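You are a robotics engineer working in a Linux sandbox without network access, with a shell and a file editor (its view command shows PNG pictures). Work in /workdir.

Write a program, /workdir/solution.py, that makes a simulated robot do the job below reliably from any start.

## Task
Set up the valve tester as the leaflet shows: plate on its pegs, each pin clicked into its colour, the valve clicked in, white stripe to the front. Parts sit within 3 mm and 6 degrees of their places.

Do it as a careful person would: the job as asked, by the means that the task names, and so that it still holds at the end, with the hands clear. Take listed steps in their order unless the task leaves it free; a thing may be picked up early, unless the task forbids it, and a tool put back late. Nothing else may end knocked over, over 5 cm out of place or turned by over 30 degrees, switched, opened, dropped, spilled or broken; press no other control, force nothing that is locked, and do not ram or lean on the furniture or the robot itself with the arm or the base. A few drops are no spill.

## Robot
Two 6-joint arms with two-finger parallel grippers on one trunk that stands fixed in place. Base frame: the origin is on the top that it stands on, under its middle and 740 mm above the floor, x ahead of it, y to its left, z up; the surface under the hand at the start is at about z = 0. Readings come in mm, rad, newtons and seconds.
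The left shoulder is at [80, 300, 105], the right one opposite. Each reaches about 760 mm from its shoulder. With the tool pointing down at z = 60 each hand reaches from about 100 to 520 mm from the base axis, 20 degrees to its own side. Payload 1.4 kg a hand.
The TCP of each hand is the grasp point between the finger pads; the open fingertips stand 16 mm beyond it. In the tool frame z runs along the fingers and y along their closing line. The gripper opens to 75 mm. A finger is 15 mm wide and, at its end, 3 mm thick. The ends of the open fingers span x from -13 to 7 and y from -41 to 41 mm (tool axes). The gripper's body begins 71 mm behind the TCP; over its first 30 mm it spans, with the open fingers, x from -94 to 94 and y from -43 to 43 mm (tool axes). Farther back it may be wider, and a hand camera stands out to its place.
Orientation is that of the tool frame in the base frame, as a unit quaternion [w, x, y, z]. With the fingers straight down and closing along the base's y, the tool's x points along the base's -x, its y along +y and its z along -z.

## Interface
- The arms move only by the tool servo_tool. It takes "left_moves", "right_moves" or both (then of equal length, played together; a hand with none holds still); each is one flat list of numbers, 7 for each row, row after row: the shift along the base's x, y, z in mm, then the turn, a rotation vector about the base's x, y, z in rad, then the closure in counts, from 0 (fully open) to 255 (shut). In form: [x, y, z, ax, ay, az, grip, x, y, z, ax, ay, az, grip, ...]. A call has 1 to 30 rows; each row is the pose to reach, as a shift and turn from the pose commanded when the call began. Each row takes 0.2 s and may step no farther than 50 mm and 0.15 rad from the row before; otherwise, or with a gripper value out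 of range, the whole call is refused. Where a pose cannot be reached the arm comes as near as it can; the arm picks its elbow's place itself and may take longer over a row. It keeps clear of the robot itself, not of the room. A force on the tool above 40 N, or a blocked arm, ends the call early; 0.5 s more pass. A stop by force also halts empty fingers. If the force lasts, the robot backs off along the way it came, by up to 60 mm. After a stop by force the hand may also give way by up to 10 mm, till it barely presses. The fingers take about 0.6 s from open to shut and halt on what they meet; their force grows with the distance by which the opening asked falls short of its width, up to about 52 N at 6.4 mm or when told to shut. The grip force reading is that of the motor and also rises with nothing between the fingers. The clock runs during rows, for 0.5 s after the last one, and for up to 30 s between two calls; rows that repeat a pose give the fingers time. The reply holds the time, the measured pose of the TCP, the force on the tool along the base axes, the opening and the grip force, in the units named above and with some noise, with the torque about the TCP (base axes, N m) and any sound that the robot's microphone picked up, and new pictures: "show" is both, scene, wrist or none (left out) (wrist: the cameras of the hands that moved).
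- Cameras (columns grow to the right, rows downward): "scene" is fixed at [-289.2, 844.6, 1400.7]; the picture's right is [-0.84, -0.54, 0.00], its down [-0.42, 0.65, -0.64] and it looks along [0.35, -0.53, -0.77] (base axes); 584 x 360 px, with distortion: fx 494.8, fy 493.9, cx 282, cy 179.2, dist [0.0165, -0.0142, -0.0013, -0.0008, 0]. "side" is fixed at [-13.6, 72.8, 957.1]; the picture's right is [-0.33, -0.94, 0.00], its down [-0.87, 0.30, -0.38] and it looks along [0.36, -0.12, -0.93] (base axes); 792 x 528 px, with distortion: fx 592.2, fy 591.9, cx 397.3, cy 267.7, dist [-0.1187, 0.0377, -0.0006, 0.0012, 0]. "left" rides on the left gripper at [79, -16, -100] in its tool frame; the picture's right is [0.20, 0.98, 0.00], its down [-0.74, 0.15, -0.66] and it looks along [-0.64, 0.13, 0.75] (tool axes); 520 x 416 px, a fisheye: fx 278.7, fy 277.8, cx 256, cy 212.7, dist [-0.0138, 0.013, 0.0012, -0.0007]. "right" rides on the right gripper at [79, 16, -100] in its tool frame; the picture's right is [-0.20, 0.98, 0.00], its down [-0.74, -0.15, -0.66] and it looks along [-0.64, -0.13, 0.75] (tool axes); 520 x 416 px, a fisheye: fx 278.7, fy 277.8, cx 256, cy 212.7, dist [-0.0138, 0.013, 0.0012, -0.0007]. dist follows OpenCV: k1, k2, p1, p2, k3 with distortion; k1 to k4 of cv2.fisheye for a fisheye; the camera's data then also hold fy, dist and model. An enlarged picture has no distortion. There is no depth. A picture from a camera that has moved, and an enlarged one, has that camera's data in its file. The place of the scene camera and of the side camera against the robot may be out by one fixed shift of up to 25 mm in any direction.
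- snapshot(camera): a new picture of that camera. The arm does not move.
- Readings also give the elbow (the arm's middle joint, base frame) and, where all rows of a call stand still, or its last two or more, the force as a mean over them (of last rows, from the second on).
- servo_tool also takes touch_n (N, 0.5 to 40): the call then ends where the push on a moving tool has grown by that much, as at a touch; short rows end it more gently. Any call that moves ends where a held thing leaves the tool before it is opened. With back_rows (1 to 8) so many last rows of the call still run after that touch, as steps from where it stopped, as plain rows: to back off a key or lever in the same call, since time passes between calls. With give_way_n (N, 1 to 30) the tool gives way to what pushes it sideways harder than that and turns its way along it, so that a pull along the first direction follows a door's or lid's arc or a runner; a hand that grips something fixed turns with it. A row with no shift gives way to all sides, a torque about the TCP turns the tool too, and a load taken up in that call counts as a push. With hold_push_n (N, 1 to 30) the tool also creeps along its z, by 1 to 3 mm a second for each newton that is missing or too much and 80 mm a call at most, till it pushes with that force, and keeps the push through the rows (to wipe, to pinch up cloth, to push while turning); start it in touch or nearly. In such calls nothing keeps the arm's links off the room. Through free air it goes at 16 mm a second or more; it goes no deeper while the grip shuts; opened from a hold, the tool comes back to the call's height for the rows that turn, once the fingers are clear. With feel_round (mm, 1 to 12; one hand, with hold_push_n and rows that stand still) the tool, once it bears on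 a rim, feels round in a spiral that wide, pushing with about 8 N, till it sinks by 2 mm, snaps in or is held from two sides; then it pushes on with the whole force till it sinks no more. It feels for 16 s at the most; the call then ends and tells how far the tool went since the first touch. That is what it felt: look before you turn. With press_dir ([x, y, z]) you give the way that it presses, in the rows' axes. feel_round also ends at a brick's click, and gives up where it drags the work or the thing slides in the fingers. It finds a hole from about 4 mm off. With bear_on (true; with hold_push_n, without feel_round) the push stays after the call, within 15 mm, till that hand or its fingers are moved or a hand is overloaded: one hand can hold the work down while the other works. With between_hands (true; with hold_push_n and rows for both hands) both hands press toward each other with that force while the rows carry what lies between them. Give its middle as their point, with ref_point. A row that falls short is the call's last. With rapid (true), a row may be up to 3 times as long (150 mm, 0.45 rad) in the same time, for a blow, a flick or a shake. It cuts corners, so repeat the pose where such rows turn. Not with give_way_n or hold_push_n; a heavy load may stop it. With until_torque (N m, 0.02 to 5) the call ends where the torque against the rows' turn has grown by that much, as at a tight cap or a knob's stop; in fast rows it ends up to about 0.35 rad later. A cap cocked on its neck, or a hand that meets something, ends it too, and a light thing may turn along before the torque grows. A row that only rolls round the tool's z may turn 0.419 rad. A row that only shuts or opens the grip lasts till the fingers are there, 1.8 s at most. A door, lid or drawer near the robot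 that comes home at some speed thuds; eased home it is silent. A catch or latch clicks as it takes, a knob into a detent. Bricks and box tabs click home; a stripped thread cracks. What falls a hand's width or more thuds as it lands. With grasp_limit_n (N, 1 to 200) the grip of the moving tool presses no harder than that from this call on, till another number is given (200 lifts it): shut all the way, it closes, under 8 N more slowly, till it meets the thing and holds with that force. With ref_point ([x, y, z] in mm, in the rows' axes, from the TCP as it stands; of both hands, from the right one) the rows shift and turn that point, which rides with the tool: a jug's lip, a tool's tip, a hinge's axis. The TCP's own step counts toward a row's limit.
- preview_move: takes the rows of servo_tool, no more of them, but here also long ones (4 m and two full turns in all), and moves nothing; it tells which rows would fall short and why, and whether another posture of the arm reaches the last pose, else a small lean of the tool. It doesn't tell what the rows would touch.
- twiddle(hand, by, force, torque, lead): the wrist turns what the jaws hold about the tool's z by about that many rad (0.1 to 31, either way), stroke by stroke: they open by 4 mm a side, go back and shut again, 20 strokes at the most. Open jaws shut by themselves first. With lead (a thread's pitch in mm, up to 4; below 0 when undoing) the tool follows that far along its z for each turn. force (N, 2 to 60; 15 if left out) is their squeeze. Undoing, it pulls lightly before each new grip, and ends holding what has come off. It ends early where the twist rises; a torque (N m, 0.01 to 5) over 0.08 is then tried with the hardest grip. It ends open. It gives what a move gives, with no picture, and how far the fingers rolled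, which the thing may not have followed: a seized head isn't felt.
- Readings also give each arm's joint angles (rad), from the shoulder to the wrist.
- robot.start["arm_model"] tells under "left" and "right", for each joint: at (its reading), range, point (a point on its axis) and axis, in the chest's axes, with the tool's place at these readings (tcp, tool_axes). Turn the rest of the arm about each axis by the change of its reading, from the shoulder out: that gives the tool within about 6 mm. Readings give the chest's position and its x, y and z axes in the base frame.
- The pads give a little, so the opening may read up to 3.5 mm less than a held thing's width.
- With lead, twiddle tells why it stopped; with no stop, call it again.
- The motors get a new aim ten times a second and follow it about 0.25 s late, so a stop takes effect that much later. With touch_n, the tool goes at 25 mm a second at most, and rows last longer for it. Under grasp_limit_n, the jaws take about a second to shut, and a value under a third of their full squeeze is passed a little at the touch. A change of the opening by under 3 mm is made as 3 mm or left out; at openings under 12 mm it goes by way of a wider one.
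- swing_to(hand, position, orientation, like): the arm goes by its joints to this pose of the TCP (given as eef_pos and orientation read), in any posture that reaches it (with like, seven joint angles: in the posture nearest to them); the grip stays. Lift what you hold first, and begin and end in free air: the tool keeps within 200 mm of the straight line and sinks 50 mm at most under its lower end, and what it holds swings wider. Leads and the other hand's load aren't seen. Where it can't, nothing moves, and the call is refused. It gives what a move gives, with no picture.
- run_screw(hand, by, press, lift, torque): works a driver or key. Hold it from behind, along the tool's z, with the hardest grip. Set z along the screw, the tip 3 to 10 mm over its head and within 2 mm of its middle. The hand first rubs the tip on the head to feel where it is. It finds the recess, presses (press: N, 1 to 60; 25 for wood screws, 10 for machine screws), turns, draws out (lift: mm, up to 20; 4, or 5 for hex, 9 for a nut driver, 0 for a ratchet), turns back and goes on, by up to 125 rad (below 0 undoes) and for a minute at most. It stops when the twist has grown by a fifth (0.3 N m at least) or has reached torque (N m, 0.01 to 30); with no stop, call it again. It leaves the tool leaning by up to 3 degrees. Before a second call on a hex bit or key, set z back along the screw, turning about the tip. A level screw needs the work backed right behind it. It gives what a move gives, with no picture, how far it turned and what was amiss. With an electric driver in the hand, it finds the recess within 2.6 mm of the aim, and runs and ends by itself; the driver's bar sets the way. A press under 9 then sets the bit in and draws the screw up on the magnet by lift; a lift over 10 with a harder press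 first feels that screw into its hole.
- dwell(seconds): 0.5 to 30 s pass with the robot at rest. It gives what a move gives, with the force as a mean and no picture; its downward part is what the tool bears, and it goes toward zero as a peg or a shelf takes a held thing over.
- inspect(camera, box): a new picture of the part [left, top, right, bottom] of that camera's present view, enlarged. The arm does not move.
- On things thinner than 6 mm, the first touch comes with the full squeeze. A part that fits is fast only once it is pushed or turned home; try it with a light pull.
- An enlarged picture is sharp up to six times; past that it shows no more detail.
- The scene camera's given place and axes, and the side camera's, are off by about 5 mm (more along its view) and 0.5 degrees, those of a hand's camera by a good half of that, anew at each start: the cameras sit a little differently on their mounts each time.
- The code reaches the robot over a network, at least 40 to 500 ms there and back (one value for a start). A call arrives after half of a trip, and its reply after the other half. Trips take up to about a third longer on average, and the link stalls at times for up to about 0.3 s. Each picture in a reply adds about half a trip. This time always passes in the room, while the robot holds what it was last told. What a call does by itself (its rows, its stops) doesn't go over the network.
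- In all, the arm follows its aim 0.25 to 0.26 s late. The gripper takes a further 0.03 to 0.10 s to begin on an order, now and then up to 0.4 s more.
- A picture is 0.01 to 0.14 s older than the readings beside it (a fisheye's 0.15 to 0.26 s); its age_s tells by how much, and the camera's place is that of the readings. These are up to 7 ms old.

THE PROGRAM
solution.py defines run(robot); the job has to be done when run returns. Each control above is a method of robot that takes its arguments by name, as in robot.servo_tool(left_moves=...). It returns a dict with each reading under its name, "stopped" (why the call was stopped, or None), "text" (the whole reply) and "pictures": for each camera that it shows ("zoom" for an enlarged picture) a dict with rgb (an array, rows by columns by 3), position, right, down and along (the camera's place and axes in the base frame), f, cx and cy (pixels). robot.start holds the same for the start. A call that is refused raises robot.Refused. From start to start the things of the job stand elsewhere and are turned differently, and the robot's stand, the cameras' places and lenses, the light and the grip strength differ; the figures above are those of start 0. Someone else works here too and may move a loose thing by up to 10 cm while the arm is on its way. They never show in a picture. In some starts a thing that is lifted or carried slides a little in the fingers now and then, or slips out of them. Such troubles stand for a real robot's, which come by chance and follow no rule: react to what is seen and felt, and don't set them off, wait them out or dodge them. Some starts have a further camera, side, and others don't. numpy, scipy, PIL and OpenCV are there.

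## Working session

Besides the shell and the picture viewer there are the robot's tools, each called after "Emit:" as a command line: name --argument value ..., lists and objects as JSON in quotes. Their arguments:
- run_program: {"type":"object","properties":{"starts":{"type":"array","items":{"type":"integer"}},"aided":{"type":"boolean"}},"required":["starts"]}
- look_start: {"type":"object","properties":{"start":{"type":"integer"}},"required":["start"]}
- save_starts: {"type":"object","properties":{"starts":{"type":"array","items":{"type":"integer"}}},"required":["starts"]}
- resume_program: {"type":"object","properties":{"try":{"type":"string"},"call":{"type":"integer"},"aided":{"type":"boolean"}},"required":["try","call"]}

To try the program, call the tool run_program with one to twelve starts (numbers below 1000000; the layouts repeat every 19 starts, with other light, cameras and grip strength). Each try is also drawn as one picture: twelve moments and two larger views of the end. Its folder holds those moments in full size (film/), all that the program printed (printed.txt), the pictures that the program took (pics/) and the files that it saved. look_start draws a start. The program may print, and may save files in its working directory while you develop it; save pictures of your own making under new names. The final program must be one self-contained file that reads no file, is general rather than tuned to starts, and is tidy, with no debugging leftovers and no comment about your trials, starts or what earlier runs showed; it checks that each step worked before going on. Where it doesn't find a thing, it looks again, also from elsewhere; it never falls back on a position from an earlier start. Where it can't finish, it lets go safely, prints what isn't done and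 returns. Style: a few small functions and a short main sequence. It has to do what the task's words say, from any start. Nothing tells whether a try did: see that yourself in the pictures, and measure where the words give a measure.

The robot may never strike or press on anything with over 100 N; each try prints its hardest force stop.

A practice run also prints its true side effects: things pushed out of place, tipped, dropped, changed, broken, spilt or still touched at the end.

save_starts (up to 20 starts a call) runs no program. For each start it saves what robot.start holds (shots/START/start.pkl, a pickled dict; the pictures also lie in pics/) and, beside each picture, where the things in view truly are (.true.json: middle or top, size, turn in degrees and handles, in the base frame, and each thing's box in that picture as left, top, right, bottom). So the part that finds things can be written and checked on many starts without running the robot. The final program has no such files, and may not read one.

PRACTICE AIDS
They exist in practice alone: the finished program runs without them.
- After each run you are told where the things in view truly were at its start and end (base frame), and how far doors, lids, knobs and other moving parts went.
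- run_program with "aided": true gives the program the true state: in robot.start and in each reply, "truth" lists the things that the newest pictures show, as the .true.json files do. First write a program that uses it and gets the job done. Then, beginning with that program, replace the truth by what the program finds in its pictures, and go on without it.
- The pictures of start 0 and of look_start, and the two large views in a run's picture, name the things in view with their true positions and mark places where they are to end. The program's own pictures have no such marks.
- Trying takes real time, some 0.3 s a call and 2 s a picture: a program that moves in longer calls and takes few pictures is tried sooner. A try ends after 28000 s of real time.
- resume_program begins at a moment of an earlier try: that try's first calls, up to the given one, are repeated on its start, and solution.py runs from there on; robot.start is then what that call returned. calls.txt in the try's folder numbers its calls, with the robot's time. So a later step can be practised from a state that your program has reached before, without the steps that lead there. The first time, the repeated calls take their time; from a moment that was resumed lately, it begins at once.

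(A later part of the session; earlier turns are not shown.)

```bash
cd /workdir && cat src/30_arm.py src/40_kit.py
```

```text
# ---------------------------------------------------------------- arms

UPPER_ARM, FOREARM, WRIST_LINK, ELBOW_CRANK = 264.0, 252.2, 74.2, 0.240
WRIST_TO_TCP = rot(Y, np.pi) @ pose((44.6, 0, 165.8))
JOINT_LIMITS = np.array([[-2.58, -1.53, 0.5, -1.53, -1.53, -2.05], [2.58, 2.05, 3.05, 1.53, 1.53, 2.05]])
ERROR_SIZES = np.r_[0.02, 0.015, 0.015, 0.05, 0.05, 0.03, 4, 4, 4, 0.006, 0.006, 0.006, 2, 2, 1]
STIFFNESS = np.array([80, 80, 80, 10, 10, 10])      # N m / rad
FINGER_TIP, FINGER_HALF = 16, 6
HAND_SPACE = [prism(-30, 36, 20, (28, 44), (-22, 0)), prism(-150, -15, 22, (98, 46), (3, 0)),
              prism(-330, -130, 75, at=(-45, 0))]      # what the other hand has to stay out of


class Arm:
    """One arm with its camera. Its poses are true ones: the readings less the errors found so far."""
    latest = None

    def __init__(self, robot, side):
        self.robot, self.side = robot, side
        self.base = np.array(robot.start["chest position"]) + robot.start["arm_model"][side]["point"][0] * (X + Y)
        self.errors = np.zeros(15)      # joint zeros, camera shift and turn, base shift
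        self.fix = None                 # undoes what is left of them at the place where the hand is at work
        self.tcp_seen = None            # where the camera sees the TCP, in its own frame
        self.snapped = self.fell_short = False
        self.lens = robot.start["pictures"][side]
        self.grip, self.load, self.held = 0, None, None     # closure, the part held, its pose in the tool
        Arm.latest = robot.start
        self.given_mount = inv(self.reading()) @ camera_pose(self.lens)
        self.park = hand_pose((300, self.base[1], 250), 0, 30 * DEG)

    def forward(self, q):
        swing, shoulder, elbow, wrist, lean, roll = np.moveaxis(q, -1, 0)
        fore, tilt = shoulder + elbow - ELBOW_CRANK, np.pi - shoulder - elbow - wrist
        out = 20 + UPPER_ARM * np.sin(shoulder) + FOREARM * np.sin(fore) + WRIST_LINK * np.sin(tilt)
        up = UPPER_ARM * np.cos(shoulder) + FOREARM * np.cos(fore) - WRIST_LINK * np.cos(tilt)
        return (pose(self.base) @ rot(Z, swing) @ pose(np.stack([out, 0 * up, up], -1))
                @ rot(Y, -tilt) @ rot(X, lean) @ rot(Z, roll) @ WRIST_TO_TCP)

    def joints(self, T):
        wrist = pose(-self.base) @ T @ inv(WRIST_TO_TCP)
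        swing = heading_of(place(wrist))
        wrist = rot(Z, -swing) @ wrist
        tilt = np.arctan2(-wrist[..., 0, 2], wrist[..., 2, 2])
        lean = np.arcsin(np.clip(-wrist[..., 1, 2], -1, 1))
        roll = np.arctan2(wrist[..., 1, 0], wrist[..., 1, 1])
        out, up = wrist[..., 0, 3] - 20 - WRIST_LINK * np.sin(tilt), wrist[..., 2, 3] + WRIST_LINK * np.cos(tilt)
        bend = np.arccos(np.clip((out**2 + up**2 - UPPER_ARM**2 - FOREARM**2) / (2 * UPPER_ARM * FOREARM), -1, 1))
        shoulder = np.arctan2(out, up) - np.arctan2(FOREARM * np.sin(bend), UPPER_ARM + FOREARM * np.cos(bend))
        elbow = bend + ELBOW_CRANK
        return np.stack([swing, shoulder, elbow, np.pi - tilt - shoulder - elbow, lean, roll], -1)

    def slack(self, q):
        """What the joints stand off their readings: wrong zeros, and the sag under the arm's weight."""
        upper, hand = np.sin(q[..., 1:2]), np.sin(q[..., 1:4].sum(-1, keepdims=True))
        sag = upper * (0, 1.05, 0, 0, 0, 0) + hand * (0, 1.1, 0, 0.6, 0, 0) + (0, -0.9, 0.8, 0.6, 0, 0)
        return self.errors[:6] + sag * DEG

    def offset(self):
        return (pose() if self.fix is None else self.fix) @ pose(self.errors[12:])

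    def true_pose(self, q):
        return self.offset() @ self.forward(q + self.slack(q))

    def motor_angles(self, T):
        q = self.joints(inv(self.offset()) @ T)
        return q - self.slack(q - self.slack(q))

    def margin(self, T):
        """How far the joints stay from their ends."""
        q = self.motor_angles(T)
        return np.minimum(q - JOINT_LIMITS[0], JOINT_LIMITS[1] - q).min(-1)

    def reading(self):
        w, x, y, z = Arm.latest[self.side + "_orientation"]
        return pose(Arm.latest[self.side + "_eef_pos"], Rotation.from_quat([x, y, z, w]).as_rotvec())

    def tool(self):
        return self.true_pose(self.joints(self.reading()))

    def mount(self):
        return self.given_mount @ pose(self.errors[6:9], self.errors[9:12])

    def width(self):
        return Arm.latest[self.side + "_gripper_width"]

    def balls(self, opening):
        """The hand as balls in the tool frame; they grow away from the fingertips, to leave room there."""
        fingers = [(x, side * (opening / 2 + face * min(2.6 + 0.1 * back + 0.003 * back**2, 14)), FINGER_TIP - back, 0.03 * back)
                   for back in (0, 4, 8, 13, 19, 26, 34, 44, 58, 73) for side in (-1, 1) for face in (0, 1)
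                   for x in np.linspace(FINGER_HALF, -FINGER_HALF - back * (0.72 + back / 135), 3 + int(back**0.5))]
        body = [(x, y, -77, 18) for x in (-79, -56, -33, -9) for y in (-30, 0, 30)]
        wrist = [(-45, 0, z, 36) for z in (-110, -140, -170, -200)]
        lens = place(self.given_mount)
        camera = [(*(lens + (8, 0, -12) + corner), 10) for corner in brick((-7, 7), (-7, 7), (-7, 7))]
        stalk = [(x, lens[1] * x / 80, -118, 14) for x in (0, 20, 40, 60)]
        return np.array(fingers + body + wrist + camera + stalk)

    def play(self, steps, **options):
        """Runs rows given as shifts and turns from the present command."""
        moves = [float(v) for step in steps for v in (*step, self.grip)]
        try:
            Arm.latest = self.robot.servo_tool(**{self.side + "_moves": moves}, **options)
        except self.robot.Refused as refusal:
            raise Trouble(f"a move of the {self.side} arm was refused: {refusal}") from None
        self.snapped |= "snap" in str(Arm.latest.get("heard"))
        self.fell_short = "out of reach" in Arm.latest["text"]
        if Arm.latest["stopped"]:
            raise Trouble(f"the {self.side} arm stopped: {Arm.latest['stopped']}")

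    def follow(self, path):
        for first in range(0, len(path), 30):
            self.play(change(self.reading(), self.forward(self.motor_angles(path[first:first + 30]))))

    def line(self, goal, pace=20):
        """Straight to the goal, so many mm a row."""
        start = self.tool()
        step = change(start, goal)
        rows = int(max(length(step[:3]) / pace, length(step[3:]) / 0.08)) + 1
        self.follow(changed(start, np.minimum(np.arange(1, rows + 2) / rows, 1)[:, None] * step))

    def arc(self, q0, q1):
        """The poses on the way between two postures when all joints turn evenly."""
        far = length(change(self.true_pose(q0), self.true_pose(q1)) / (28, 28, 28, 0.11, 0.11, 0.11))
        rows = int(max(far, abs(q1 - q0).max() / 0.07)) + 1
        return self.true_pose(np.linspace(q0, q1, rows + 1)[1:])

    def lower(self, goal):
        """Comes down to a pose in ever shorter steps, as the joints stick and slip; returns how high it ends."""
        lead = 0
        while (height := change(goal, self.tool())[2]) > 1.2:
            if lead > 18:
                if self.fell_short:
                    raise Trouble(f"the {self.side} hand cannot reach down")
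                self.play(np.outer((0.5, 1, 1), (0, 0, lead - 3, 0, 0, 0)))
                break
            stage = raised(goal, min(0.3 * height - 1, height - 2.5))
            self.line(stage, 3 + height / 8)
            lead += change(stage, self.tool())[2]
        return height

    def hop(self, goal):
        """Goes up and comes down anew, which frees the joints and so takes the tool over the goal."""
        self.follow(raised(goal, np.array([8, 14, 14, 11, 8, 6, 4, 4])))

    def settle(self, goal):
        for tries_left in (2, 1, 0):
            if self.lower(goal) > 3.5:
                raise Trouble(f"something blocks the {self.side} hand")
            miss = change(self.tool(), goal)
            if tries_left and (length(miss[:2]) > 1.5 or miss[2] > 2 or length(miss[3:]) > 2 * DEG):
                self.hop(goal)
            else:
                return

    def push(self, forces):
        """Pushes the load straight down, harder and harder, till it snaps in; then takes the push off.

        Each joint is set off by what it will give under the force, so that nothing pushes sideways.
        """
        q = self.joints(self.reading())
        levers = change(self.forward(q) @ self.held, self.forward(q + np.eye(6) / 1000) @ self.held)[:, 2]

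        def build_up(old, new, rows):
            poses = self.forward(q - np.outer(np.linspace(old, new, rows + 1), levers / STIFFNESS))
            self.play(change(poses[0], poses[np.r_[1:rows + 1, rows]]))
        force = 0
        for harder in forces:
            if not self.snapped and Arm.latest[self.side + "_ft_force"][2] < 29:
                build_up(force, harder, 2 + (harder - force) // 3)
                force = harder
        build_up(force, 0, 2 + force // 6)

    def set_opening(self, width, **options):
        self.grip = int(np.clip(round(255 * (1 - width / 75)), 0, 255))
        self.play(np.zeros((3, 6)), **options)

    def look(self, point, radius):
        """An enlarged picture of what lies within the radius of a point."""
        local = apply(inv(self.tool() @ self.mount()), point)
        f, (rows, columns) = self.lens["f"], self.lens["rgb"].shape[:2]
        middle = (self.lens["cx"], self.lens["cy"]) + unit(local[:2]) * np.arctan2(length(local[:2]), local[2]) * f
        half = np.clip(f * np.arctan2(radius, length(local)), 30, 150)
        middle = np.clip(middle, half, (columns - half, rows - half))
        box = [int(v) for v in (*(middle - half), *(middle + half))]
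        picture = self.robot.inspect(camera=self.side, box=box)["pictures"]["zoom"]
        q = self.joints(camera_pose(picture) @ inv(self.given_mount))
        view = View(picture, self.true_pose(q) @ self.mount())
        view.joints, view.tool = q, self.true_pose(q)
        return view

    def sight_fingers(self):
        """Finds the open fingers in the camera's picture, which tells how the camera sits on the hand."""
        view = self.look(apply(self.tool(), 6 * Z), 54)
        fingers = [(np.array([(x, side * (self.width() / 2 + face * (2.45 + 0.19 * back)), FINGER_TIP - back)
                              for back in (0, 24) for face in (0, 1) for x in (FINGER_HALF, -5.5 - 0.8 * back)]), dark)
                   for side in (-1, 1)]
        seen, score = fit(fingers, [view], view.tool, (3, 3, 3, 0, 0, 0), 600)
        if score > 0.42:
            self.tcp_seen = place(inv(view.camera) @ seen)

    def watching(self, point, heading, elevation, distance, above):
        """The tool pose from which the camera sees a point at such an angle above the fingertips."""
        lens = place(self.mount())
        tool = hand_pose(point, heading, np.pi / 2 - elevation - np.arctan2(lens[0], -lens[2]) + above)
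        sight = (rot(Z, heading) @ rot(Y, elevation))[..., :3, 0]
        return pose(-sight * np.expand_dims(distance, -1) - tool[..., :3, :3] @ lens) @ tool


# ---------------------------------------------------------------- the kit
# The tester's frame lies on the middle of its jack block, x to the back, y to the left.

BOARD, PANEL, BLOCK_TOP = 11, 79, 95
PLATE_THICK, CUP_HEIGHT, HOLDER_HEIGHT = 3, 20, 16
JACKS = brick((-26, 0, 26), (-65, -39, -13, 13, 39, 65), (0,))
PEGS, SOCKET_AT = ((30, -85), (30, 85)), (88, -78)
SLOTS = {"blue": (-26, 39), "red": (26, 65), "yellow": (-26, -65), "green": (26, -39), "black": (-26, -13)}
SOCKET = [(lathe([(17, -16), (17, -2), (16, -1)], SOCKET_AT), None), (lathe([(4.2, -1)], SOCKET_AT), dark)]
SOCKET += [(lathe([(1.55, -1)], SOCKET_AT + 8.77 * np.array([np.cos(a), np.sin(a)])), dark)
           for a in np.arange(22.5, 360, 45) * DEG]
CUP = [(lathe([(8, -20), (8, 0)]), pale), (lathe([(8, 0)]), white), (lathe([(2.6, 0)]), None)]
TESTER_SOLIDS = [prism(-84, -13, half=(90, 125), at=(35, 0)), prism(-16, 0, half=(42, 95)),
                 prism(-16, -1, 17, at=SOCKET_AT), *(prism(0, 10, 3, at=at) for at in PEGS)]
LEAFLET_SOLID = prism(-95, 180, half=(100, 230), at=(290, 0))
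HEADINGS = np.arange(0, 360, 15) * DEG
UPRIGHT, LYING = (3, 3, 1.5, 0, 0, 0), (1.5, 4, 4, 0.2, 0, 0)


def lying(point, heading):
    """The pose of a part on its side: its z is level, its x points down."""
    return pose(point) @ rot(Z, heading) @ rot(Y, np.pi / 2)


def pinch(point, heading, tilt, below):
    """The tool pose that takes a point between the fingers, their lowest corner so far below it."""
    depth = (below - FINGER_HALF * abs(np.sin(tilt))) / np.cos(tilt)
    return hand_pose(point, heading, tilt) @ pose(np.multiply.outer(depth - FINGER_TIP, Z))


def seated(held):
    """Where a round part comes to lie in the tool when the fingers close on it: its axis midway between them."""
    axis = held[..., :3, 2]
    nearest = place(held) - axis * (place(held) * axis).sum(-1, keepdims=True)
    return pose(nearest * (X + Z), np.cross(axis, unit(axis * (X + Z)))) @ pose(-nearest) @ held


def grips_from_above(height, below, tilts, best_tilt):
    """Grips of an upright round part, in its frame, and how well each is liked."""
    heading, tilt = every(HEADINGS, tilts)
    return pinch(height * Z, heading, tilt * DEG, below), -abs(tilt - best_tilt) / 30


class Part:
    """What is known of a part: where it is and how clearly it was seen there, where it was taken, where it goes."""
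    pose = origin = target = None
    score, cameras = 0, 2

    def tester_in(self, view, tester, reach):
        """The tester's pose by the landmark at this part's place, which tells only the shift across the view."""
        steps = np.arange(-reach, reach + 1, 3)
        starts = pose(brick(steps, steps, (0,)) @ view.camera[:3, :3].T) @ tester
        seen, score = best(fit(self.landmark, [view], T, (1.5, 1.5, 1.5, 0, 0, 0), 100) for T in starts)
        shift, sight = place(seen) - place(tester), unit(place(self.target) - place(view.camera))
        return pose(shift - sight * (shift @ sight)) @ tester if score > self.least + 0.1 else None


class Plate(Part):
    name, goal, spins, depth = "plate", pose(), [0], 10
    thickness, opening, squeeze, pushes, height, seat = 16, 34, 200, [6], 19, 0
    shape = exposed = [(brick((-42, 42), (-95, 95), (PLATE_THICK,)), None),
                       *((lathe([(9.5, PLATE_THICK)], at), PAINTS[colour]) for colour, at in SLOTS.items()),
                       *((lathe([(2.6, PLATE_THICK)], at), None) for at in SLOTS.values()),
                       *((lathe([(3.4, PLATE_THICK)], at), None) for at in PEGS)]
    solids = [prism(0, PLATE_THICK, half=(42, 95)), prism(0, 19, 8)]
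    balls = brick(np.linspace(-42, 42, 7), np.linspace(-95, 95, 14), (1.5,), (1.5,))
    middle, size, elevation, least = 0, 105, 40, 0.45
    cameras, in_hand = 1, (4, 4, 4, 0.03, 0.05, 0.05)

    def tester_in(self, view, tester, reach):
        seen, count = find_jacks(view)
        return seen if count >= 16 else None

    def guesses(self, view, area):
        seen = {colour: spots(view, PAINTS[colour], area + PLATE_THICK * Z, 9) for colour in ("red", "green", "blue")}
        for one, other in combinations(seen, 2):
            span = np.subtract(SLOTS[other], SLOTS[one])
            for a, b in product(seen[one], seen[other]):
                if abs(length((b - a)[:2]) - length(span)) < 10:
                    yield pose(a, Z * (heading_of(b - a) - heading_of(span))) @ pose(-np.r_[SLOTS[one], PLATE_THICK])

    def spread(self, T):
        return 4, 4, 3, 0.02, 0.02, 0.04

    def shown(self, T):
        return self.shape

    def grips(self, T):
        return grips_from_above(14, 9, (0, 10, 20, 30), 20)

    def resting(self, points, headings):
        return pose(points + BOARD * Z) @ rot(Z, headings)


class Pin(Part):
    spins, depth = HEADINGS, 19
    thickness, opening, squeeze, pushes, height, seat = 12, 21, 200, range(12, 45, 5), 24, 7
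    solids = [prism(0, 24, 6), prism(-19, 0, 2)]
    balls = np.array([(0, 0, z, 6 if z > 0 else 2) for z in (-17, -11, -5, 5, 12, 19)])
    middle, size, elevation, least = 0, 30, 25, 0.45
    in_hand = (3.5, 1.2, 3.5, 0.02, 0.1, 0.02)

    def __init__(self, colour):
        self.name, self.paint, self.goal = colour + " pin", PAINTS[colour], pose((*SLOTS[colour], PLATE_THICK))
        body, shaft = lathe([(6, 0), (6, 22), (5, 24)]), lathe([(2, 0), (2, -17), (0.6, -19)])
        self.shape, self.shiny = [(body, self.paint), (shaft, brass)], glossy(self.paint)
        self.exposed, self.sunk = [(lathe([(6, 0), (6, 9)]), self.shiny), (shaft, None)], [(body, self.shiny)]
        self.landmark = [(lathe([(radius, PLATE_THICK)], SLOTS[colour]), None) for radius in (9.5, 3.2, 2.5)]

    def guesses(self, view, area):
        for point in spots(view, self.paint, area + (CUP_HEIGHT + 12) * Z, 7):
            yield pose(point - 12 * Z)
        for point, heading in product(spots(view, self.paint, area + 6 * Z, 7), HEADINGS[::2]):
            yield lying(point, heading) @ pose(-12 * Z)

    def spread(self, T):
        return UPRIGHT if T[2, 2] > 0.7 else LYING

    def shown(self, T):
        if T[2, 2] < 0.7:
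            return self.shape
        return [self.shape[0], CUP[0]] if T[2, 3] < PANEL else self.sunk

    def grips(self, T):
        if T[2, 2] > 0.7:
            return grips_from_above(16, 8, (15, 25, 35, 45), 25)
        along, heading, skew, tilt = every((-19, -16, -12, -8, 9, 13, 17, 21, 24, 26), (0, 180), (-15, 0, 15),
                                           (-33, -25, -15, 0, 15, 30))
        grips = inv(lying((0, 0, 0), 0)) @ pinch(np.outer(along, X), (heading + skew) * DEG, tilt * DEG, 5)
        return grips, -abs(along - 9) / 20 - abs(tilt) / 100 - abs(skew) / 15

    def resting(self, points, headings):
        return lying(points + (BOARD + 6) * Z, headings)


class Valve(Part):
    name, goal, spins, depth = "valve", pose((*SOCKET_AT, -1)), [0], 15
    thickness, opening, squeeze, pushes, height, seat = 27, 55, 200, range(12, 45, 5), 75, 7
    shape = exposed = [(lathe([(15.7, 0), (15.7, 20)]), PAINTS["red"]),
                       (lathe([(14, 22), (20.3, 52), (20.3, 60), (13.5, 75)]), None),
                       (lathe([(13.1 * np.cos(a), 84 + 10.5 * np.sin(a)) for a in np.linspace(0, 1.5, 6)]), dark),
                       (brick((-16.2,), (-1.7, 1.7), (0, 19)), pale)]
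    landmark = SOCKET
    solids = [prism(-16, 20, 17), prism(20, 94, 21)]
    balls = np.array([(0, 0, z, r) for z, r in ((-11, 4), (-4, 10), (10, 17), (30, 18), (55, 21), (80, 15))])
    middle, size, elevation, least = 25, 60, 22, 0.35
    in_hand = (3, 1.5, 3, 0.02, 0.06, 0.05)

    def guesses(self, view, area):
        for point in spots(view, PAINTS["red"], area + (HOLDER_HEIGHT + 10) * Z, 16, 2):
            yield self.by_stripe(view, fit(self.shape[:-1], [view], pose(point - 10 * Z), (6, 6, 2, 0.04, 0.04, 0), 500)[0])

    def by_stripe(self, view, T):
        """The pose turned so that the stripe is where the view shows it, or else where the view does not reach."""
        turned = T @ rot(Z, np.arange(360) * DEG)
        facing = ramp(-unit(apply(inv(turned), place(view.camera))[:, :2])[:, 0], 0.3, 0.6)
        stripe = view.sample(apply(turned, brick((-16,), (0,), (6, 10, 14))), pale)[1].mean(1)
        return turned[gaussian_filter(facing * (stripe - 0.4), 4, mode="wrap").argmax()]

    def spread(self, T):
        return 3, 3, 2, 0.04, 0.04, 0.08

    def shown(self, T):
        return self.shape

    def grips(self, T):
        return grips_from_above(83, 8, (20, 30, 40), 30)

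    def resting(self, points, headings):
        return pose(points + BOARD * Z) @ rot(Z, headings)
```

```bash
cd /workdir && cat src/50_tester.py src/60_bench.py
```

```text
# ---------------------------------------------------------------- the tester and the arms' errors

def jack_spots(view):
    """Middles of the bright brass rings on a dark ground."""
    light = view.rgb[..., :2].mean(2)
    ground = cv2.medianBlur(light.astype(np.uint8), 21).astype(np.float32)
    rise = np.clip((light - ground) / (0.6 * ground + 25), 0, 1)
    brass = (rise > 0.5) & (view.rgb[..., 2] < 0.85 * view.rgb[..., 0]) & (ground < 140)
    found = []
    for border in cv2.findContours(brass.astype(np.uint8), cv2.RETR_EXTERNAL, cv2.CHAIN_APPROX_NONE)[0]:
        hull = cv2.convexHull(border)
        if 15 < cv2.contourArea(hull) < 3000:
            disc = cv2.fillConvexPoly(np.zeros_like(light), hull, 1)
            m = cv2.moments(np.maximum(cv2.dilate(disc, None) * rise, cv2.erode(disc, None)))
            found.append((m["m10"] / m["m00"], m["m01"] / m["m00"]))
    return np.array(found).reshape(-1, 2)


def match_jacks(points):
    """For each jack the index of its point, or -1; the points lie roughly as seen from above."""
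    best, grid = np.full(len(JACKS), -1), JACKS[:, :2].copy()
    for middle in points:
        for a, b in permutations(points[abs(length(points - middle) - 26) < 8], 2):
            axes = np.array([a - middle, b - middle]) / 26
            if np.linalg.det(axes) < 0.6 or axes[1, 1] < 0.3:
                continue
            guess = middle + (grid - (0, 13)) @ axes
            for tolerance in (6, 4, 2):
                misses = length(guess[:, None] - points)
                hit = misses.min(1) < tolerance
                warp = cv2.findHomography(grid[hit], points[misses.argmin(1)[hit]])[0] if hit.sum() > 8 else None
                if warp is None:
                    break
                guess = cv2.perspectiveTransform(grid[None], warp)[0]
            else:
                if hit.sum() > (best >= 0).sum():
                    best = np.where(hit, misses.argmin(1), -1)
    return best


def find_jacks(view):
    """The tester's pose as this view has it and how many jacks bear that out; None and 0 without any."""
    pixels = jack_spots(view)
    points = view.on_level(pixels, BLOCK_TOP)[:, :2]
    index = match_jacks(points)
    seen = index >= 0
    if not seen.any():
        return None, 0
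    (cos, _, x), (sin, _, y) = cv2.estimateAffinePartial2D(JACKS[seen, :2], points[index[seen]], method=cv2.LMEDS)[0]
    guess = pose((x, y, BLOCK_TOP), Z * np.arctan2(sin, cos))
    best = least_squares(lambda s: (view.project(apply(changed(guess, s), JACKS[seen])) - pixels[index[seen]]).ravel(),
                         np.zeros(6), x_scale=(1, 1, 1, 0.01, 0.01, 0.01), loss="soft_l1", f_scale=0.2)
    return changed(guess, best.x), (length(best.fun.reshape(-1, 2)) < 1).sum()


def calibrate(sightings, tester):
    """Finds the errors that make each arm's sightings (joints, tester in the camera) agree; returns the tester."""
    def take(values):
        for arm, errors in zip(sightings, values[3:].reshape(len(sightings), -1)):
            arm.errors = errors * ERROR_SIZES
        return pose((*values[:2], BLOCK_TOP), Z * values[2])

    def misfit(values):
        T = take(values)
        misses = [change(T, arm.true_pose(np.array(q)) @ arm.mount() @ np.array(seen))
                  for arm, (q, seen) in ((arm, zip(*pairs)) for arm, pairs in sightings.items())]
        fingers = [apply(arm.mount(), arm.tcp_seen) / 0.4 for arm in sightings if arm.tcp_seen is not None]
        return np.r_[(np.vstack(misses) / (0.8, 0.8, 0.8, 0.003, 0.003, 0.003)).ravel(), np.ravel(fingers), values[3:]]

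    start = np.r_[tester[:2, 3], heading_of(tester[:, 0]), np.ravel([arm.errors / ERROR_SIZES for arm in sightings])]
    return take(least_squares(misfit, start, loss="soft_l1", f_scale=2).x)


# ---------------------------------------------------------------- the bench: what stands where, and moving about it

JACK_VIEWS = ((0, 42, 300, 18), (-45, 45, 230, 20), (-25, 50, 210, 25), (0, 25, 250, 22), (20, 50, 220, 28),
              (40, 40, 240, 22))     # heading and elevation (degrees), distance, angle above the fingertips
REGIONS = ((30, 250), (10, -240), (20, 0), (-110, 130), (-110, -130), (30, 400), (30, -400))
LIFTS, TABLE = (0, 0.1, 0.2, 0.35, 0.55), prism(-50, BOARD, 2000)


class Bench:
    def __init__(self, robot):
        self.arms = Arm(robot, "left"), Arm(robot, "right")
        self.parts = [Plate(), *(Pin(colour) for colour in SLOTS), Valve()]
        self.tester, self.cups, self.done = None, [], []
        self.setbacks, self.chance = 0, np.random.default_rng(0)

    def other(self, arm):
        return self.arms[arm is self.arms[0]]

    def nearest_arms(self, point):
        return sorted(self.arms, key=lambda arm: length(point - arm.base))

    def whim(self, shape):
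        """Chance that enters the choices after a setback, so that a new try is not the same try."""
        return self.chance.normal(size=shape) * 0.2 * min(self.setbacks, 3)

    def solids(self, leave_out=None):
        """All that stands about, but for the arms."""
        solids = [prism(0, 150, 50, at=arm.base[:2]) for arm in self.arms] + [prism(0, 900, 60)]
        if self.tester is not None:
            solids += placed(self.tester, TESTER_SOLIDS + [LEAFLET_SOLID])
        solids += [prism(0, BOARD + CUP_HEIGHT, 8, at=cup[:2]) for cup in self.cups]
        for part in self.parts:
            if part.pose is not None and part not in (leave_out, *(arm.load for arm in self.arms)):
                solids += placed(part.pose, part.solids)
        return solids

    def area(self, middle, reach):
        """A table of points on whatever is uppermost round a place: tester, board or table."""
        x, y = np.meshgrid(*np.add.outer(apply(inv(self.tester), middle)[:2], np.arange(-reach, reach, 2.0)))
        block_top = BLOCK_TOP + PLATE_THICK * (self.parts[0] in self.done)
        z = np.select([(abs(x) < 42) & (abs(y) < 95), (abs(x - 35) < 90) & (abs(y) < 125),
                       (abs(x - 32) < 140) & (abs(y) < 370)], [block_top, PANEL, BOARD])
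        return apply(self.tester, np.stack([x, y, z - BLOCK_TOP], -1))

    def go(self, arm, goal):
        """Takes the hand straight up out of a tight place, swings it over, and brings it straight down into one."""
        balls, heights = arm.balls(arm.width()), np.arange(0, 121, 12)
        if arm.load:
            balls = np.r_[balls, np.c_[apply(arm.held, arm.load.balls[:, :3]), arm.load.balls[:, 3]]]
        solids = [*self.solids(), *placed(self.other(arm).tool(), HAND_SPACE), TABLE]
        above = raised(np.array([arm.tool(), goal])[:, None], heights)
        freedom = np.minimum(clearance(above, balls, solids), 16) - 100 * (arm.margin(above) < 0.02) - heights / 30
        up, down = freedom.argmax(1)
        path = free_way(arm, np.array([above[0, up], above[1, down]]), balls, solids)
        if up:
            arm.line(above[0, up], 12)
        arm.follow(path)
        if down:
            arm.line(goal, 10)

    def find_tester(self):
        """Looks at the jacks from many sides with both hands, and calibrates the arms on them."""
        for arm in self.arms:
            arm.line(raised(arm.tool(), 25))
            self.go(arm, arm.park)
            arm.sight_fingers()
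        sightings, guesses = {}, [np.array((x, y, BLOCK_TOP)) for x in (300, 380, 230) for y in (0, -110, 110)]
        for arm in self.arms:
            while self.tester is None:
                if not guesses:
                    raise Trouble("the tester is not to be seen")
                self.tester = self.sight_jacks(arm, guesses.pop(0), JACK_VIEWS[0], 170)[1]
            for manner in JACK_VIEWS:
                if arm.tcp_seen is None:
                    arm.sight_fingers()
                view, seen = self.sight_jacks(arm, place(self.tester), manner, 105)
                if seen is not None:
                    sightings.setdefault(arm, []).append((view.joints, inv(view.camera) @ seen))
                    self.tester = calibrate(sightings, self.tester)
            self.go(arm, arm.park)
            if len(sightings.get(arm, [])) < 3:
                raise Trouble(f"the {arm.side} camera does not make out the jacks")

    def sight_jacks(self, arm, point, manner, radius):
        heading, elevation, distance, above = np.array(manner) * (-np.sign(arm.base[1]) * DEG, DEG, 1, DEG)
        station = arm.watching(point, heading_of(point - arm.base) + heading, elevation, distance, above)
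        if arm.margin(station) > 0.04:
            self.go(arm, station)
            for _ in range(2):
                view = arm.look(point, radius)
                seen, count = find_jacks(view)
                if count >= 16:
                    return view, seen
                if count:
                    point, radius = place(seen), 120
        return None, None

    def watch(self, arm, point, elevation, distance, across=(), leave_out=None, booked=()):
        """Takes the camera to where it has a free view of a point, crossing the lines from other cameras."""
        heading, tilt, far, above = every(HEADINGS, (-12, -6, 0, 8), (0.9, 1, 1.15, 1.35), (16, 24, 32))
        poses = arm.watching(point, heading, (elevation + tilt) * DEG, distance * far, above * DEG)
        solids = [*self.solids(), *booked, *placed(self.other(arm).tool(), HAND_SPACE), TABLE]
        liking = -abs(tilt) / 25 - 2 * abs(far - 1) - abs(above - 24) / 60 + self.whim(len(poses))
        for eye in across:
            liking += 2.5 * np.minimum(abs(np.sin(heading - heading_of(point - eye))), 0.9)
        liking += ramp(arm.margin(poses), 0, 0.3) - length(place(poses) - place(arm.tool())) / 500
        eyes, near = place(poses @ arm.mount())[:, None], point + brick((-4, 4), (-4, 4), (3,))
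        liking += 3 * in_sight(eyes, near, self.solids(leave_out)).mean(1)
        for index in np.argsort(-liking):
            if arm.margin(poses[index]) > 0.06 and clearance(poses[index], arm.balls(75), solids) > 20:
                self.go(arm, poses[index])
                return arm.set_opening(75) if arm.grip else None
        raise Trouble(f"the {arm.side} camera has nowhere to look from")

    def two_views(self, point, radius, elevation, distance, leave_out=None):
        arm, views = self.nearest_arms(point)[0], []
        self.park(self.other(arm))
        for _ in range(2):
            self.watch(arm, point, elevation, distance, [place(v.camera) for v in views], leave_out)
            views.append(arm.look(point, radius))
        return views

    def park(self, arm):
        if length(place(arm.tool()) - place(arm.park)) > 30:
            self.go(arm, arm.park)

    def spot(self, part, views, area, hints=()):
        """The part's likeliest pose in an area, as one view shows it and the other bears it out, and its score."""
        taken, found = [solid for one in self.done for solid in placed(one.pose, one.solids)], []
        for view, other in permutations(views):
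            fits = [fit(part.shown(T), [view], T, part.spread(T), 100) for T in (*hints, *part.guesses(view, area))]
            fits = [(T, score) for T, score in fits if gaps(apply(T, (0, 0, part.height / 2)), taken) > 2]
            for T, score in sorted(fits, key=lambda one: -one[1])[:3]:
                found.append((T, 0.7 * score + 0.3 * fit(part.shown(T), [other], T, part.spread(T), 100)[1]))
        return best(found)

    def note(self, views, area, parts):
        """Notes the cups that the views show in an area, and those of the parts that are not clearer elsewhere."""
        for part in parts:
            T, score = self.spot(part, views, area)
            same = part.pose is not None and T is not None and length(place(T) - place(part.pose)) < 10
            if score > max(part.least - 0.08, part.score - (0.2 if same else 0.05)):
                part.pose, part.score = T, score
                if isinstance(part, Pin) and T[2, 2] > 0.7:
                    self.note_cup(place(T))
        for view in views:
            for point in spots(view, white, area + CUP_HEIGHT * Z, 7, 10):
                cup, score = fit(CUP, [view], pose(point), UPRIGHT)
                if score > 0.62:
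                    self.note_cup(place(cup))

    def note_cup(self, point):
        if point[2] < PANEL:
            self.cups = [cup for cup in self.cups if length(cup - point) > 14] + [point]

    def survey(self, region):
        middle = self.area(apply(self.tester, (*region, 0)), 2)[1, 1]
        views, area = self.two_views(middle, 180, 58, 310), self.area(middle, 150)
        if abs(region[1]) > 125:
            area = np.where(area[..., 2:] < PANEL - 1, area, np.nan)
        self.note(views, area, [part for part in self.parts if part not in self.done])

    def study(self, part):
        """Looks closely where a part was last seen, and at what stands round it; tells whether it is there."""
        middle = apply(part.pose, (0, 0, part.middle))
        views = self.two_views(middle, part.size + 30, part.elevation + 27, 160 + 2 * part.size, part)
        area = self.area(middle, part.size + 25)
        T, score = self.spot(part, views, area, [part.pose])
        if score < part.least:
            part.pose, part.score = None, 0
            return False
        for view in views:      # each view is a few mm out; make them agree on the part
            seen, share = fit(part.shown(T), [view], T, np.multiply(part.spread(T), (1, 1, 1, 0, 0, 0)))
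            view.camera = pose((place(T) - place(seen)) * (share > 0.35)) @ view.camera
        part.pose, part.score = T, score
        self.note(views, area, [one for one in self.parts if one is not part and one not in self.done])
        return True

    def find(self, part):
        """Finds a part, searching outwards from where it was last seen."""
        last = apply(inv(self.tester), place(part.pose))[:2] if part.pose is not None else (30, 0)
        if part.pose is not None and self.study(part):
            return
        for region in sorted(REGIONS, key=lambda region: length(np.subtract(region, last))):
            self.survey(region)
            if part.pose is not None and self.study(part):
                return
        raise Trouble(f"the {part.name} is not to be seen")


def in_sight(eyes, points, solids):
    """Whether the lines from the eyes to the points are free."""
    lines = points[..., None, :] + (eyes - points)[..., None, :] * np.linspace(0.03, 0.9, 36)[:, None]**1.3
    return gaps(lines, solids).min(-1) > 1.5


def free_way(arm, ends, balls, solids):
    """A swing between two poses, lifted at the shoulder or by way of the parking place as the things about need."""
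    (q0, q1), wanted, ways = arm.motor_angles(ends), min(20, clearance(ends, balls, solids).min() - 3), []
    for detour, lifts in product(([], [arm.motor_angles(arm.park)]), sorted(product(LIFTS, LIFTS), key=sum)):
        up0, up1 = ([q - lift * np.eye(6)[1]] if lift else [] for q, lift in zip((q0, q1), lifts))
        postures = [q0, *up0, *detour, *up1, q1]
        path = np.vstack([arm.arc(a, b) for a, b in zip(postures, postures[1:])] + [ends[1:]])
        from_ends = length(place(path)[:, None] - place(ends)).min(1)
        room = clearance(path, balls, solids)
        ways.append(((room - np.minimum(wanted + 0.25 * from_ends, 20)).min() - 5 * len(detour), room.min(), path))
        if ways[-1][0] > -5 * len(detour):
            break
    _, room, path = max(ways, key=lambda way: way[0])
    if room < min(wanted, 0) - 3:
        raise Trouble(f"no free way for the {arm.side} arm")
    return path
```

```bash
cd /workdir && cat src/70_plan.py
```

```text
# ---------------------------------------------------------------- choosing grips

LIFT = 30


def comfort(arm, poses, opening, solids, least_room=1):
    """How well the hand can come down to each pose, from 0 to 3; minus infinity where it cannot."""
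    flat, balls, solids = poses.reshape(-1, 4, 4), arm.balls(opening), [*solids, prism(0, 150, 70, at=arm.base[:2])]
    margin = np.minimum(arm.margin(flat), arm.margin(raised(flat, LIFT)))
    lowest = flat[:, 2, 3] + (flat[:, 2, :3] @ balls[:, :3].T - balls[:, 3]).min(-1)
    room = np.where((margin > 0.07) & (lowest > np.minimum(flat[:, 2, 3] - FINGER_TIP, BOARD) - 1), 6.0, -np.inf)
    for height in (0, 8, 18, LIFT):
        free = room > least_room
        room[free] = np.minimum(room[free], clearance(raised(flat[free], height), balls, solids))
    return np.where(room > least_room, room / 3 + ramp(margin, 0, 0.35), -np.inf).reshape(poses.shape[:-2])


def picking(bench, arm, part):
    """The grips of a part, and how well each can be reached with the part in the camera's view."""
    (grips, liking), solids = part.grips(part.pose), bench.solids(part)
    itself = placed(part.pose, part.solids) if part.pose[2, 2] < 0.7 else []
    ease = comfort(arm, part.pose @ grips, part.opening, solids + itself, max(1 - 1.5 * bench.setbacks, -2))
    liking = liking + ease + bench.whim(len(grips))
    possible = np.isfinite(liking)
    eyes = place(raised(part.pose @ grips[possible], 15) @ arm.mount())
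    liking[possible] += 2 * in_sight(eyes[:, None], apply(part.pose, np.outer((2, 12, 22), Z)) + 3 * Z, solids).mean(1)
    return grips, liking


def homing(bench, arm, part, grips):
    """The part's possible goal poses, and for each grip how well each can be reached and watched."""
    goals, solids = bench.tester @ part.goal @ rot(Z, part.spins), bench.solids(part)
    tools = goals @ grips[:, None]
    ease = comfort(arm, tools, part.opening, solids) + bench.whim(len(goals))
    possible = np.isfinite(ease)
    eyes = place(raised(tools[possible], part.depth) @ arm.mount())
    from_aside = unit(eyes - place(goals[0]))[:, 2] < np.cos(32 * DEG)
    ease[possible] += np.where(from_aside & in_sight(eyes, place(goals[0]) + 3 * Z, solids), 0, -np.inf)
    return goals, ease


def resting_places(bench, arm, part):
    """Free places on the board, first those where the part can best be taken in a grip that serves for its goal."""
    x, y, heading = every(np.arange(-80, 150, 25), np.sign(arm.base[1]) * np.arange(160, 350, 25), HEADINGS)
    rests, solids = part.resting(apply(bench.tester, np.c_[x, y, 0 * x]) * (1, 1, 0), heading), bench.solids(part)
    on_board = abs(apply(inv(bench.tester) @ rests, part.balls[:, :3])[..., :2] - (32, 0)) < (128, 358)
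    rests = rests[on_board.all((1, 2)) & (clearance(rests, part.balls, solids) > 14)]
    grips, liking = part.grips(rests[0])
    liking = liking + homing(bench, arm, part, grips)[1].max(1)
    next_grips = grips[np.argsort(-liking)[:np.clip(np.isfinite(liking).sum(), 1, 12)]]
    liking = comfort(arm, rests[:, None] @ next_grips, part.opening + 14, solids).max(1).clip(-5)
    liking += bench.whim(len(rests)) - length(place(rests) - place(part.pose)) / 200
    return rests[np.argsort(-liking)[:300]]


def plan(bench, part):
    """The arm, its grip, and a place to lay the part down first if no grip serves for the goal as well."""
    choices = []
    for arm in bench.nearest_arms(place(part.pose)):
        grips, picks = picking(bench, arm, part)
        grips, picks = grips[np.isfinite(picks)], picks[np.isfinite(picks)]
        if len(grips):
            holds = inv(seated(inv(grips)))
            both = picks + homing(bench, arm, part, holds)[1].max(1)
            hides_the_jacks = isinstance(part, Plate) and part.pose[2, 3] > PANEL
            if np.isfinite(both).any() and not hides_the_jacks:
                return arm, grips[both.argmax()], None
            choices.append((arm, grips, holds, picks))
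    for arm, grips, holds, picks in choices:
        for rest in resting_places(bench, arm, part):
            both = 2 * picks + comfort(arm, rest @ holds, part.opening, bench.solids(part))
            if np.isfinite(both).any():
                return arm, grips[both.argmax()], rest
    raise Trouble(f"no grip reaches the {part.name}")
```

```bash
cd /workdir && cat src/80_skills.py src/90_main.py dev/harness.py
```

```text
# ---------------------------------------------------------------- handling

def pick(bench, arm, part, grip):
    """Comes down on a part, looking again on the way, grips it and lifts it."""
    bench.park(bench.other(arm))
    bench.go(arm, raised(part.pose @ grip, LIFT + 8))
    arm.set_opening(part.opening, grasp_limit_n=part.squeeze)
    for height in (LIFT - 4, 12):
        arm.settle(raised(part.pose @ grip, height))
        view = arm.look(apply(part.pose, (0, 0, part.middle)), part.size + 5)
        seen, score = fit(part.shown(part.pose), [view], part.pose, np.multiply(part.spread(part.pose), 0.6), 400)
        if score < 0.3:
            raise Trouble(f"the {part.name} is not where it was")
        part.pose = seen
    arm.settle(part.pose @ grip)
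    arm.set_opening(0)
    arm.load, arm.held, part.origin = part, seated(inv(arm.tool()) @ part.pose), part.pose
    check_hold(arm)
    arm.line(raised(arm.tool(), LIFT + 8), 6)
    check_hold(arm)


def check_hold(arm):
    if arm.width() < 1.5:
        part, arm.load = arm.load, None
        raise Trouble(f"the {part.name} is not between the fingers")


def let_go(arm):
    part, arm.load = arm.load, None
    part.pose = arm.tool() @ arm.held
    arm.set_opening(arm.width() + part.opening - part.thickness + 2)
    arm.line(raised(arm.tool(), LIFT + 8), 6)


def lay_down(bench, arm, rest):
    tool = rest @ inv(arm.held)
    bench.go(arm, raised(tool, LIFT))
    check_hold(arm)
    arm.lower(raised(tool, -2))
    let_go(arm)


def look_at_goal(arm, part):
    return arm.look(place(part.target) + (part.height + part.depth) / 2 * Z, part.size + 12)


def take_bearings(bench, arm, part):
    """A view of the part's place and what is over it; the landmarks there put the arm's pose right."""
    view = look_at_goal(arm, part)
    seen = part.tester_in(view, bench.tester, 9 if arm.fix is None else 1.5)
    if seen is not None:
        fix = bench.tester @ inv(seen)
        arm.fix, view.camera = fix if arm.fix is None else fix @ arm.fix, fix @ view.camera
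    if arm.fix is None:
        raise Trouble(f"the {arm.side} camera does not make out the place of the {part.name}")
    return view


def measure(bench, arm, part):
    """Sees where the held part is, which may have slid in the fingers; returns its shift and turn from its goal."""
    check_hold(arm)
    views = [take_bearings(bench, one, part) for one in (bench.other(arm), arm)[:part.cameras]]
    shape = [(apply(arm.held, corners), paint) for corners, paint in part.exposed]
    seen, score = best(fit(shape, views, arm.tool(), np.multiply(part.in_hand, scale), 600) for scale in (0.4, 1))
    part.pose = seen @ arm.held
    arm.held = inv(arm.tool()) @ part.pose
    return change(part.target, part.pose)


def line_up(bench, arm, part):
    """Brings the held part to just over its holes."""
    hover = raised(part.target, part.depth + 3)
    for _ in range(6):
        arm.lower(hover @ inv(arm.held))
        off = measure(bench, arm, part)
        aside = length(off[:2]) + part.size * abs(off[5]) * (len(part.spins) == 1)
        if aside < 1.2 and length(off[3:5]) < 2 * DEG or off[2] < part.depth - 4:
            return
        arm.hop(pose(0.3 * off[:3] * (1, 1, 0)) @ hover @ inv(arm.held))


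def bring_over(bench, arm, part):
    """Sets the other hand's camera to watch the part's place, and carries the part there."""
    goals, ease = homing(bench, arm, part, inv(arm.held)[None])
    if ease.max() == -np.inf:
        raise Trouble(f"the {part.name} cannot reach its place in this grip")
    part.target, watcher = goals[ease.argmax()], bench.other(arm)
    low, high = raised(part.target @ inv(arm.held), np.array([0, part.depth + 24]))
    bench.watch(watcher, place(part.target), part.elevation, 220 + part.size, [place(low @ arm.mount())], part,
                placed(low, HAND_SPACE) + placed(high, HAND_SPACE))
    take_bearings(bench, watcher, part)
    bench.go(arm, high)
    arm.lower(raised(low, part.depth + 12))
    measure(bench, arm, part)


def insert(bench, arm, part):
    """Guides the held part into its holes and pushes it home; it is let go only when it is seen to be there."""
    bring_over(bench, arm, part)
    arm.snapped = False
    for _ in range(4):
        line_up(bench, arm, part)
        if arm.lower(raised(part.target, part.depth - 7) @ inv(arm.held)) < 3:
            arm.lower(raised(part.target, part.seat) @ inv(arm.held))
            arm.push(part.pushes)
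            if arm.snapped or measure(bench, arm, part)[2] < 1.5:
                return let_go(arm)
        arm.line(raised(part.target, part.depth + 15) @ inv(arm.held), 4)
    raise Trouble(f"the {part.name} does not find its way in")


def check_place(bench, arm, part):
    """Looks whether the part stands in its place now that it is let go."""
    views = [look_at_goal(one, part) for one in (bench.other(arm), arm)[:part.cameras]]
    spread = 1.5, 1.5, 2, 0.02, 0.02, 0.03
    part.pose, score = best(fit(part.shown(T), views, T, spread) for T in raised(part.target, np.array([0, 5])))
    off = change(part.target, part.pose)
    if score < 0.3 or length(off[:3]) > 2.8 or length(off[3:]) > 5.5 * DEG:
        raise Trouble(f"the {part.name} does not sit in its place")
    return off


def back_off(bench, put_back):
    """Takes a held part back over where it came from, or puts it down there, and draws the other hand away."""
    for arm in bench.arms:
        arm.fix = None
        if arm.load and arm.width() < 1.5:
            arm.load = None
        if arm.load or arm.tool()[2, 3] < 140:
            arm.line(raised(arm.tool(), LIFT), 6)
    for arm in sorted(bench.arms, key=lambda arm: arm.load is not None):
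        if arm.load and put_back:
            lay_down(bench, arm, arm.load.origin)
        bench.go(arm, raised(arm.load.origin, LIFT + 8) @ inv(arm.held) if arm.load else arm.park)


def install(bench, part):
    """Gets a part into its place, beginning anew where a step does not work."""
    bench.setbacks = troubled = 0
    for _ in range(12):
        try:
            if troubled:
                troubled = back_off(bench, put_back=bench.setbacks % 3 == 0)
            if not any(arm.load for arm in bench.arms):
                bench.find(part)
                arm, grip, rest = plan(bench, part)
                pick(bench, arm, part, grip)
                if rest is not None:
                    lay_down(bench, arm, rest)
                    continue
            insert(bench, arm, part)
            off = check_place(bench, arm, part)
            for arm in bench.arms:
                arm.fix = None
            return off
        except Trouble as trouble:
            print(f"Setback: {trouble}.")
            bench.setbacks, troubled = bench.setbacks + 1, True
    raise Trouble(f"the {part.name} will not go into its place")


def run(robot):
    bench = Bench(robot)
    try:
        bench.find_tester()
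        for region in REGIONS[:2]:
            bench.survey(region)
        for part in bench.parts:
            install(bench, part)
            bench.done.append(part)
    except Trouble as trouble:
        print(f"Stopped: {trouble}. Not in place:", ", ".join(p.name for p in bench.parts if p not in bench.done))
    back_off(bench, put_back=True)

import pickle as _pk, time as _time, traceback as _tb, sys as _sys
np.set_printoptions(precision=1, suppress=True, linewidth=200)
_f = open('out.txt', 'w'); _N = [0, 0]; _S = {}
D6 = np.array([1, 1, 1, 57.3, 57.3, 57.3])
def P(*a):
    print(f"[{_N[0]} {Arm.latest['time']:.0f}s]" if Arm.latest else '', *a, file=_f, flush=True)
def _overlay(v, items):
    im = np.nan_to_num(v.rgb).astype(np.uint8)[..., ::-1].copy()
    for j, (shape, T) in enumerate(items):
        eye = apply(inv(T), v.camera[:3, 3])
        for corners, _ in shape:
            for u in np.clip(v.project(apply(T, outline(corners, eye)[0])), -1000, 2000):
                cv2.circle(im, (int(u[0] * 16), int(u[1] * 16)), 14, [(255, 0, 255), (0, 255, 0)][j % 2], -1, cv2.LINE_AA, 4)
    return im
def _wrap(owner, name, after=None, before=None):
    get = (lambda: owner[name]) if isinstance(owner, dict) else (lambda: getattr(owner, name))
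    try: f = get()
    except (KeyError, AttributeError): return
    def g(*a, **k):
        if before: before(*a, **k)
        t = _time.process_time(); r = f(*a, **k); _S['cpu'] = _time.process_time() - t
        if after: after(r, *a, **k)
        return r
    owner.__setitem__(name, g) if isinstance(owner, dict) else setattr(owner, name, g)
class _Robot:
    def __init__(self, r): self._r, self.start, self.Refused = r, r.start, r.Refused
    def __getattr__(self, name):
        f = getattr(self._r, name)
        def g(**k):
            r = f(**k); _N[0] += 1
            if name == 'servo_tool':
                side = 'left' if 'left_moves' in k else 'right'; m = np.reshape(k[side + '_moves'], (-1, 7))
                opts = {a: b for a, b in k.items() if not a.endswith('moves')}
                extra = {a[-30:]: b for a, b in r.items() if a not in self.start and b is not None and 'stops so' not in a and 'mean force' not in a and 'joints allow' not in a}
                if opts or r['stopped'] or extra or _S.get('loud') or m[-1, 6] != _S.get(side):
                    print(f"   [{_N[0]} {r['time']:.0f}s] {side[0]} n{len(m)}", m[-1, :3], opts or '', 'pos', np.array(r[side + '_eef_pos']), 'F', np.array(r[side + '_ft_force']),
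                          'w', r[side + '_gripper_width'], r['stopped'] or '', extra or '', file=_f, flush=True)
                _S[side] = m[-1, 6]
            return r
        return g
def _looked(v, arm, point, radius):
    _N[1] += 1; v.n = _N[1]; v.side = arm.side; v.width = arm.width(); v.given = v.camera.copy()
    d = dict(v.__dict__); d['rgb'] = cv2.imencode('.png', v.rgb.astype(np.uint8))[1]; _pk.dump(d, open(f'v{v.n:03}.pkl', 'wb'))
def _caller(n):
    f = _sys._getframe(n)
    while f.f_code.co_name.startswith('<') or f.f_code.co_name == 'best': f = f.f_back
    return f.f_code.co_name
def _fitted(r, shape, views, start, spread, trials=0):
    caller = _caller(3)
    if caller == 'sight_fingers':
        P('  fingers', views[0].side, views[0].n, f'{r[1]:.2f}', place(inv(start) @ r[0])); cv2.imwrite(f'o{views[0].n:03}.jpg', _overlay(views[0], [(shape, r[0])])); return
    if caller in ('spot', 'guesses', 'note', 'study'): return
    if caller == 'tester_in' and r[1] <= getattr(views[0], 'top', 0): return
    if caller == 'tester_in': views[0].top = r[1]; start = _S['bench'].tester
    _pk.dump(dict(caller=caller, views=[(v.n, v.camera) for v in views], start=start, spread=spread, result=r, part=_S.get('part'), held=[a.held for a in _S['bench'].arms if a.load]), _log); _log.flush()
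    if caller == 'tester_in': views[0].reg = f'{views[0].side[0]}{views[0].n} {r[1]:.2f} {change(start, r[0])[:3]}'; views[0].lm = shape, r[0]; return
    key = views[0].n
    if _S.get('key') == key and r[1] <= _S['score']: return
    P(f'  fit {caller}', [getattr(v, 'reg', v.n) for v in views] if _S.get('key') != key else 'better', f'{r[1]:.2f}', 'moved', change(start, r[0]) * D6)
    _S.update(key=key, score=r[1])
    for v in views: cv2.imwrite(f'o{v.n:03}.jpg', _overlay(v, [(shape, r[0])] + ([(v.lm[0], _S['bench'].tester)] if hasattr(v, 'lm') else [])))
def _spotted(r, b, part, views, area, hints=()):
    T, sc = r
    if sc > 0.33 and (hints or _caller(4) == 'survey' or part.pose is None or length(place(T) - place(part.pose)) > 8):
        P(f'  {"STUDY" if hints else "seen"} {part.name} v{views[0].n} {sc:.2f}', place(T), 'z-axis', (T[:3, 2] * 100).round(), f'hd {np.degrees(heading_of(T[:, 0] if T[2, 2] > .7 else T[:, 2])):.0f}')
    if hints and T is not None:
        for v in views: cv2.imwrite(f'o{v.n:03}.jpg', _overlay(v, [(part.shown(T), T)] + [(CUP[1:], pose(c)) for c in b.cups]))
def _planned(r, bench, part):
    t = part.pose @ r[1]
    P(f'plan {part.name} {_S["cpu"]:.1f}s', r[0].side, 'tool z', (t[:3, 2] * 100).round(), 'x', (t[:3, 0] * 100).round(), 'grip', place(r[1]), 'rest', None if r[2] is None else place(r[2]))
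_log = open('fits.pkl', 'wb'); _G = globals(); _fit = fit
_wrap(Arm, 'push', lambda *a: _S.update(loud=0), lambda *a: _S.update(loud=0)); _wrap(Arm, 'lower', lambda r, a, g: r < 1.3 or P('     blocked at', change(g, a.tool())[:3]))
_wrap(Arm, 'look', _looked); _wrap(_G, 'fit', _fitted); fit.__wrapped__ = _fit; _wrap(Bench, 'spot', _spotted); _wrap(_G, 'plan', _planned)
_wrap(_G, 'measure', lambda r, *a, **k: P('     off', r * D6))
_wrap(_G, 'install', None, lambda b, p: (_S.update(part=p.name, bench=b), P('=====', p.name)))
for _n in ('pick', 'insert', 'lay_down', 'let_go', 'line_up', 'back_off'): _wrap(_G, _n, None, lambda *a, _n=_n, **k: P('--', _n))
_wrap(_G, 'check_place', lambda r, *a: P('inserted', r * D6 if r is not None else ''))
_wrap(Plate, 'tester_in', lambda r, p, v, t, reach: r is None or P('  jacks', v.n, change(t, r) * D6))
_wrap(Bench, 'survey', lambda r, b, region: P('survey', region, f'{_S["cpu"]:.1f}s cups', [tuple(c[:2].round().astype(int).tolist()) for c in b.cups]))
_wrap(Bench, 'find_tester', lambda r, b: (P('tester', place(b.tester), np.degrees(heading_of(b.tester[:, 0])).round(1)), _pk.dump(dict(T=b.tester, errors=[a.errors for a in b.arms]), open('cal.pkl', 'wb'))))
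def _dump(name):
    b = _S.get('bench')
    if b: _pk.dump(dict(tester=b.tester, cups=b.cups, poses=[p.pose for p in b.parts], targets=[p.target for p in b.parts], done=[b.parts.index(p) for p in b.done], go=_S.get('go'),
                        arms=[dict(errors=a.errors, fix=a.fix, held=a.held, load=a.load and b.parts.index(a.load)) for a in b.arms],
                        latest={k: v for k, v in Arm.latest.items() if k != 'pictures'}), open(f'{name}{_N[0]}.pkl', 'wb'))
_wrap(Bench, 'go', None, lambda b, a, g: _S.update(go=(a.side, g), bench=b)); _wrap(_G, 'plan', None, lambda *a: _dump('plan'))
Trouble.__init__ = lambda self, *a: (Exception.__init__(self, *a), P('TROUBLE', *a), _dump('trouble'))[0]
_install = install
def install(b, p):
    _bo = _G['back_off']
    def bo(b, put_back):
        if b.setbacks > 4: raise KeyError
        return _bo(b, put_back)
    _G['back_off'] = bo
    try: return _install(b, p)
    except KeyError:
        P('GAVE UP', p.name); _bo(b, True)
        if p.name == 'plate': raise Trouble('plate')
        if p.pose is None: p.pose = pose((0, 0, 2000))
    finally: _G['back_off'] = _bo
_run = run
def run(robot):
    _pk.dump({k: v for k, v in robot.start.items()}, open('start.pkl', 'wb'))
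    try: _run(_Robot(robot))
    except Trouble: pass
    except Exception: P('CRASH', _tb.format_exc())
    P('end; pictures', _N[1], 'cpu', round(_time.process_time()))
```

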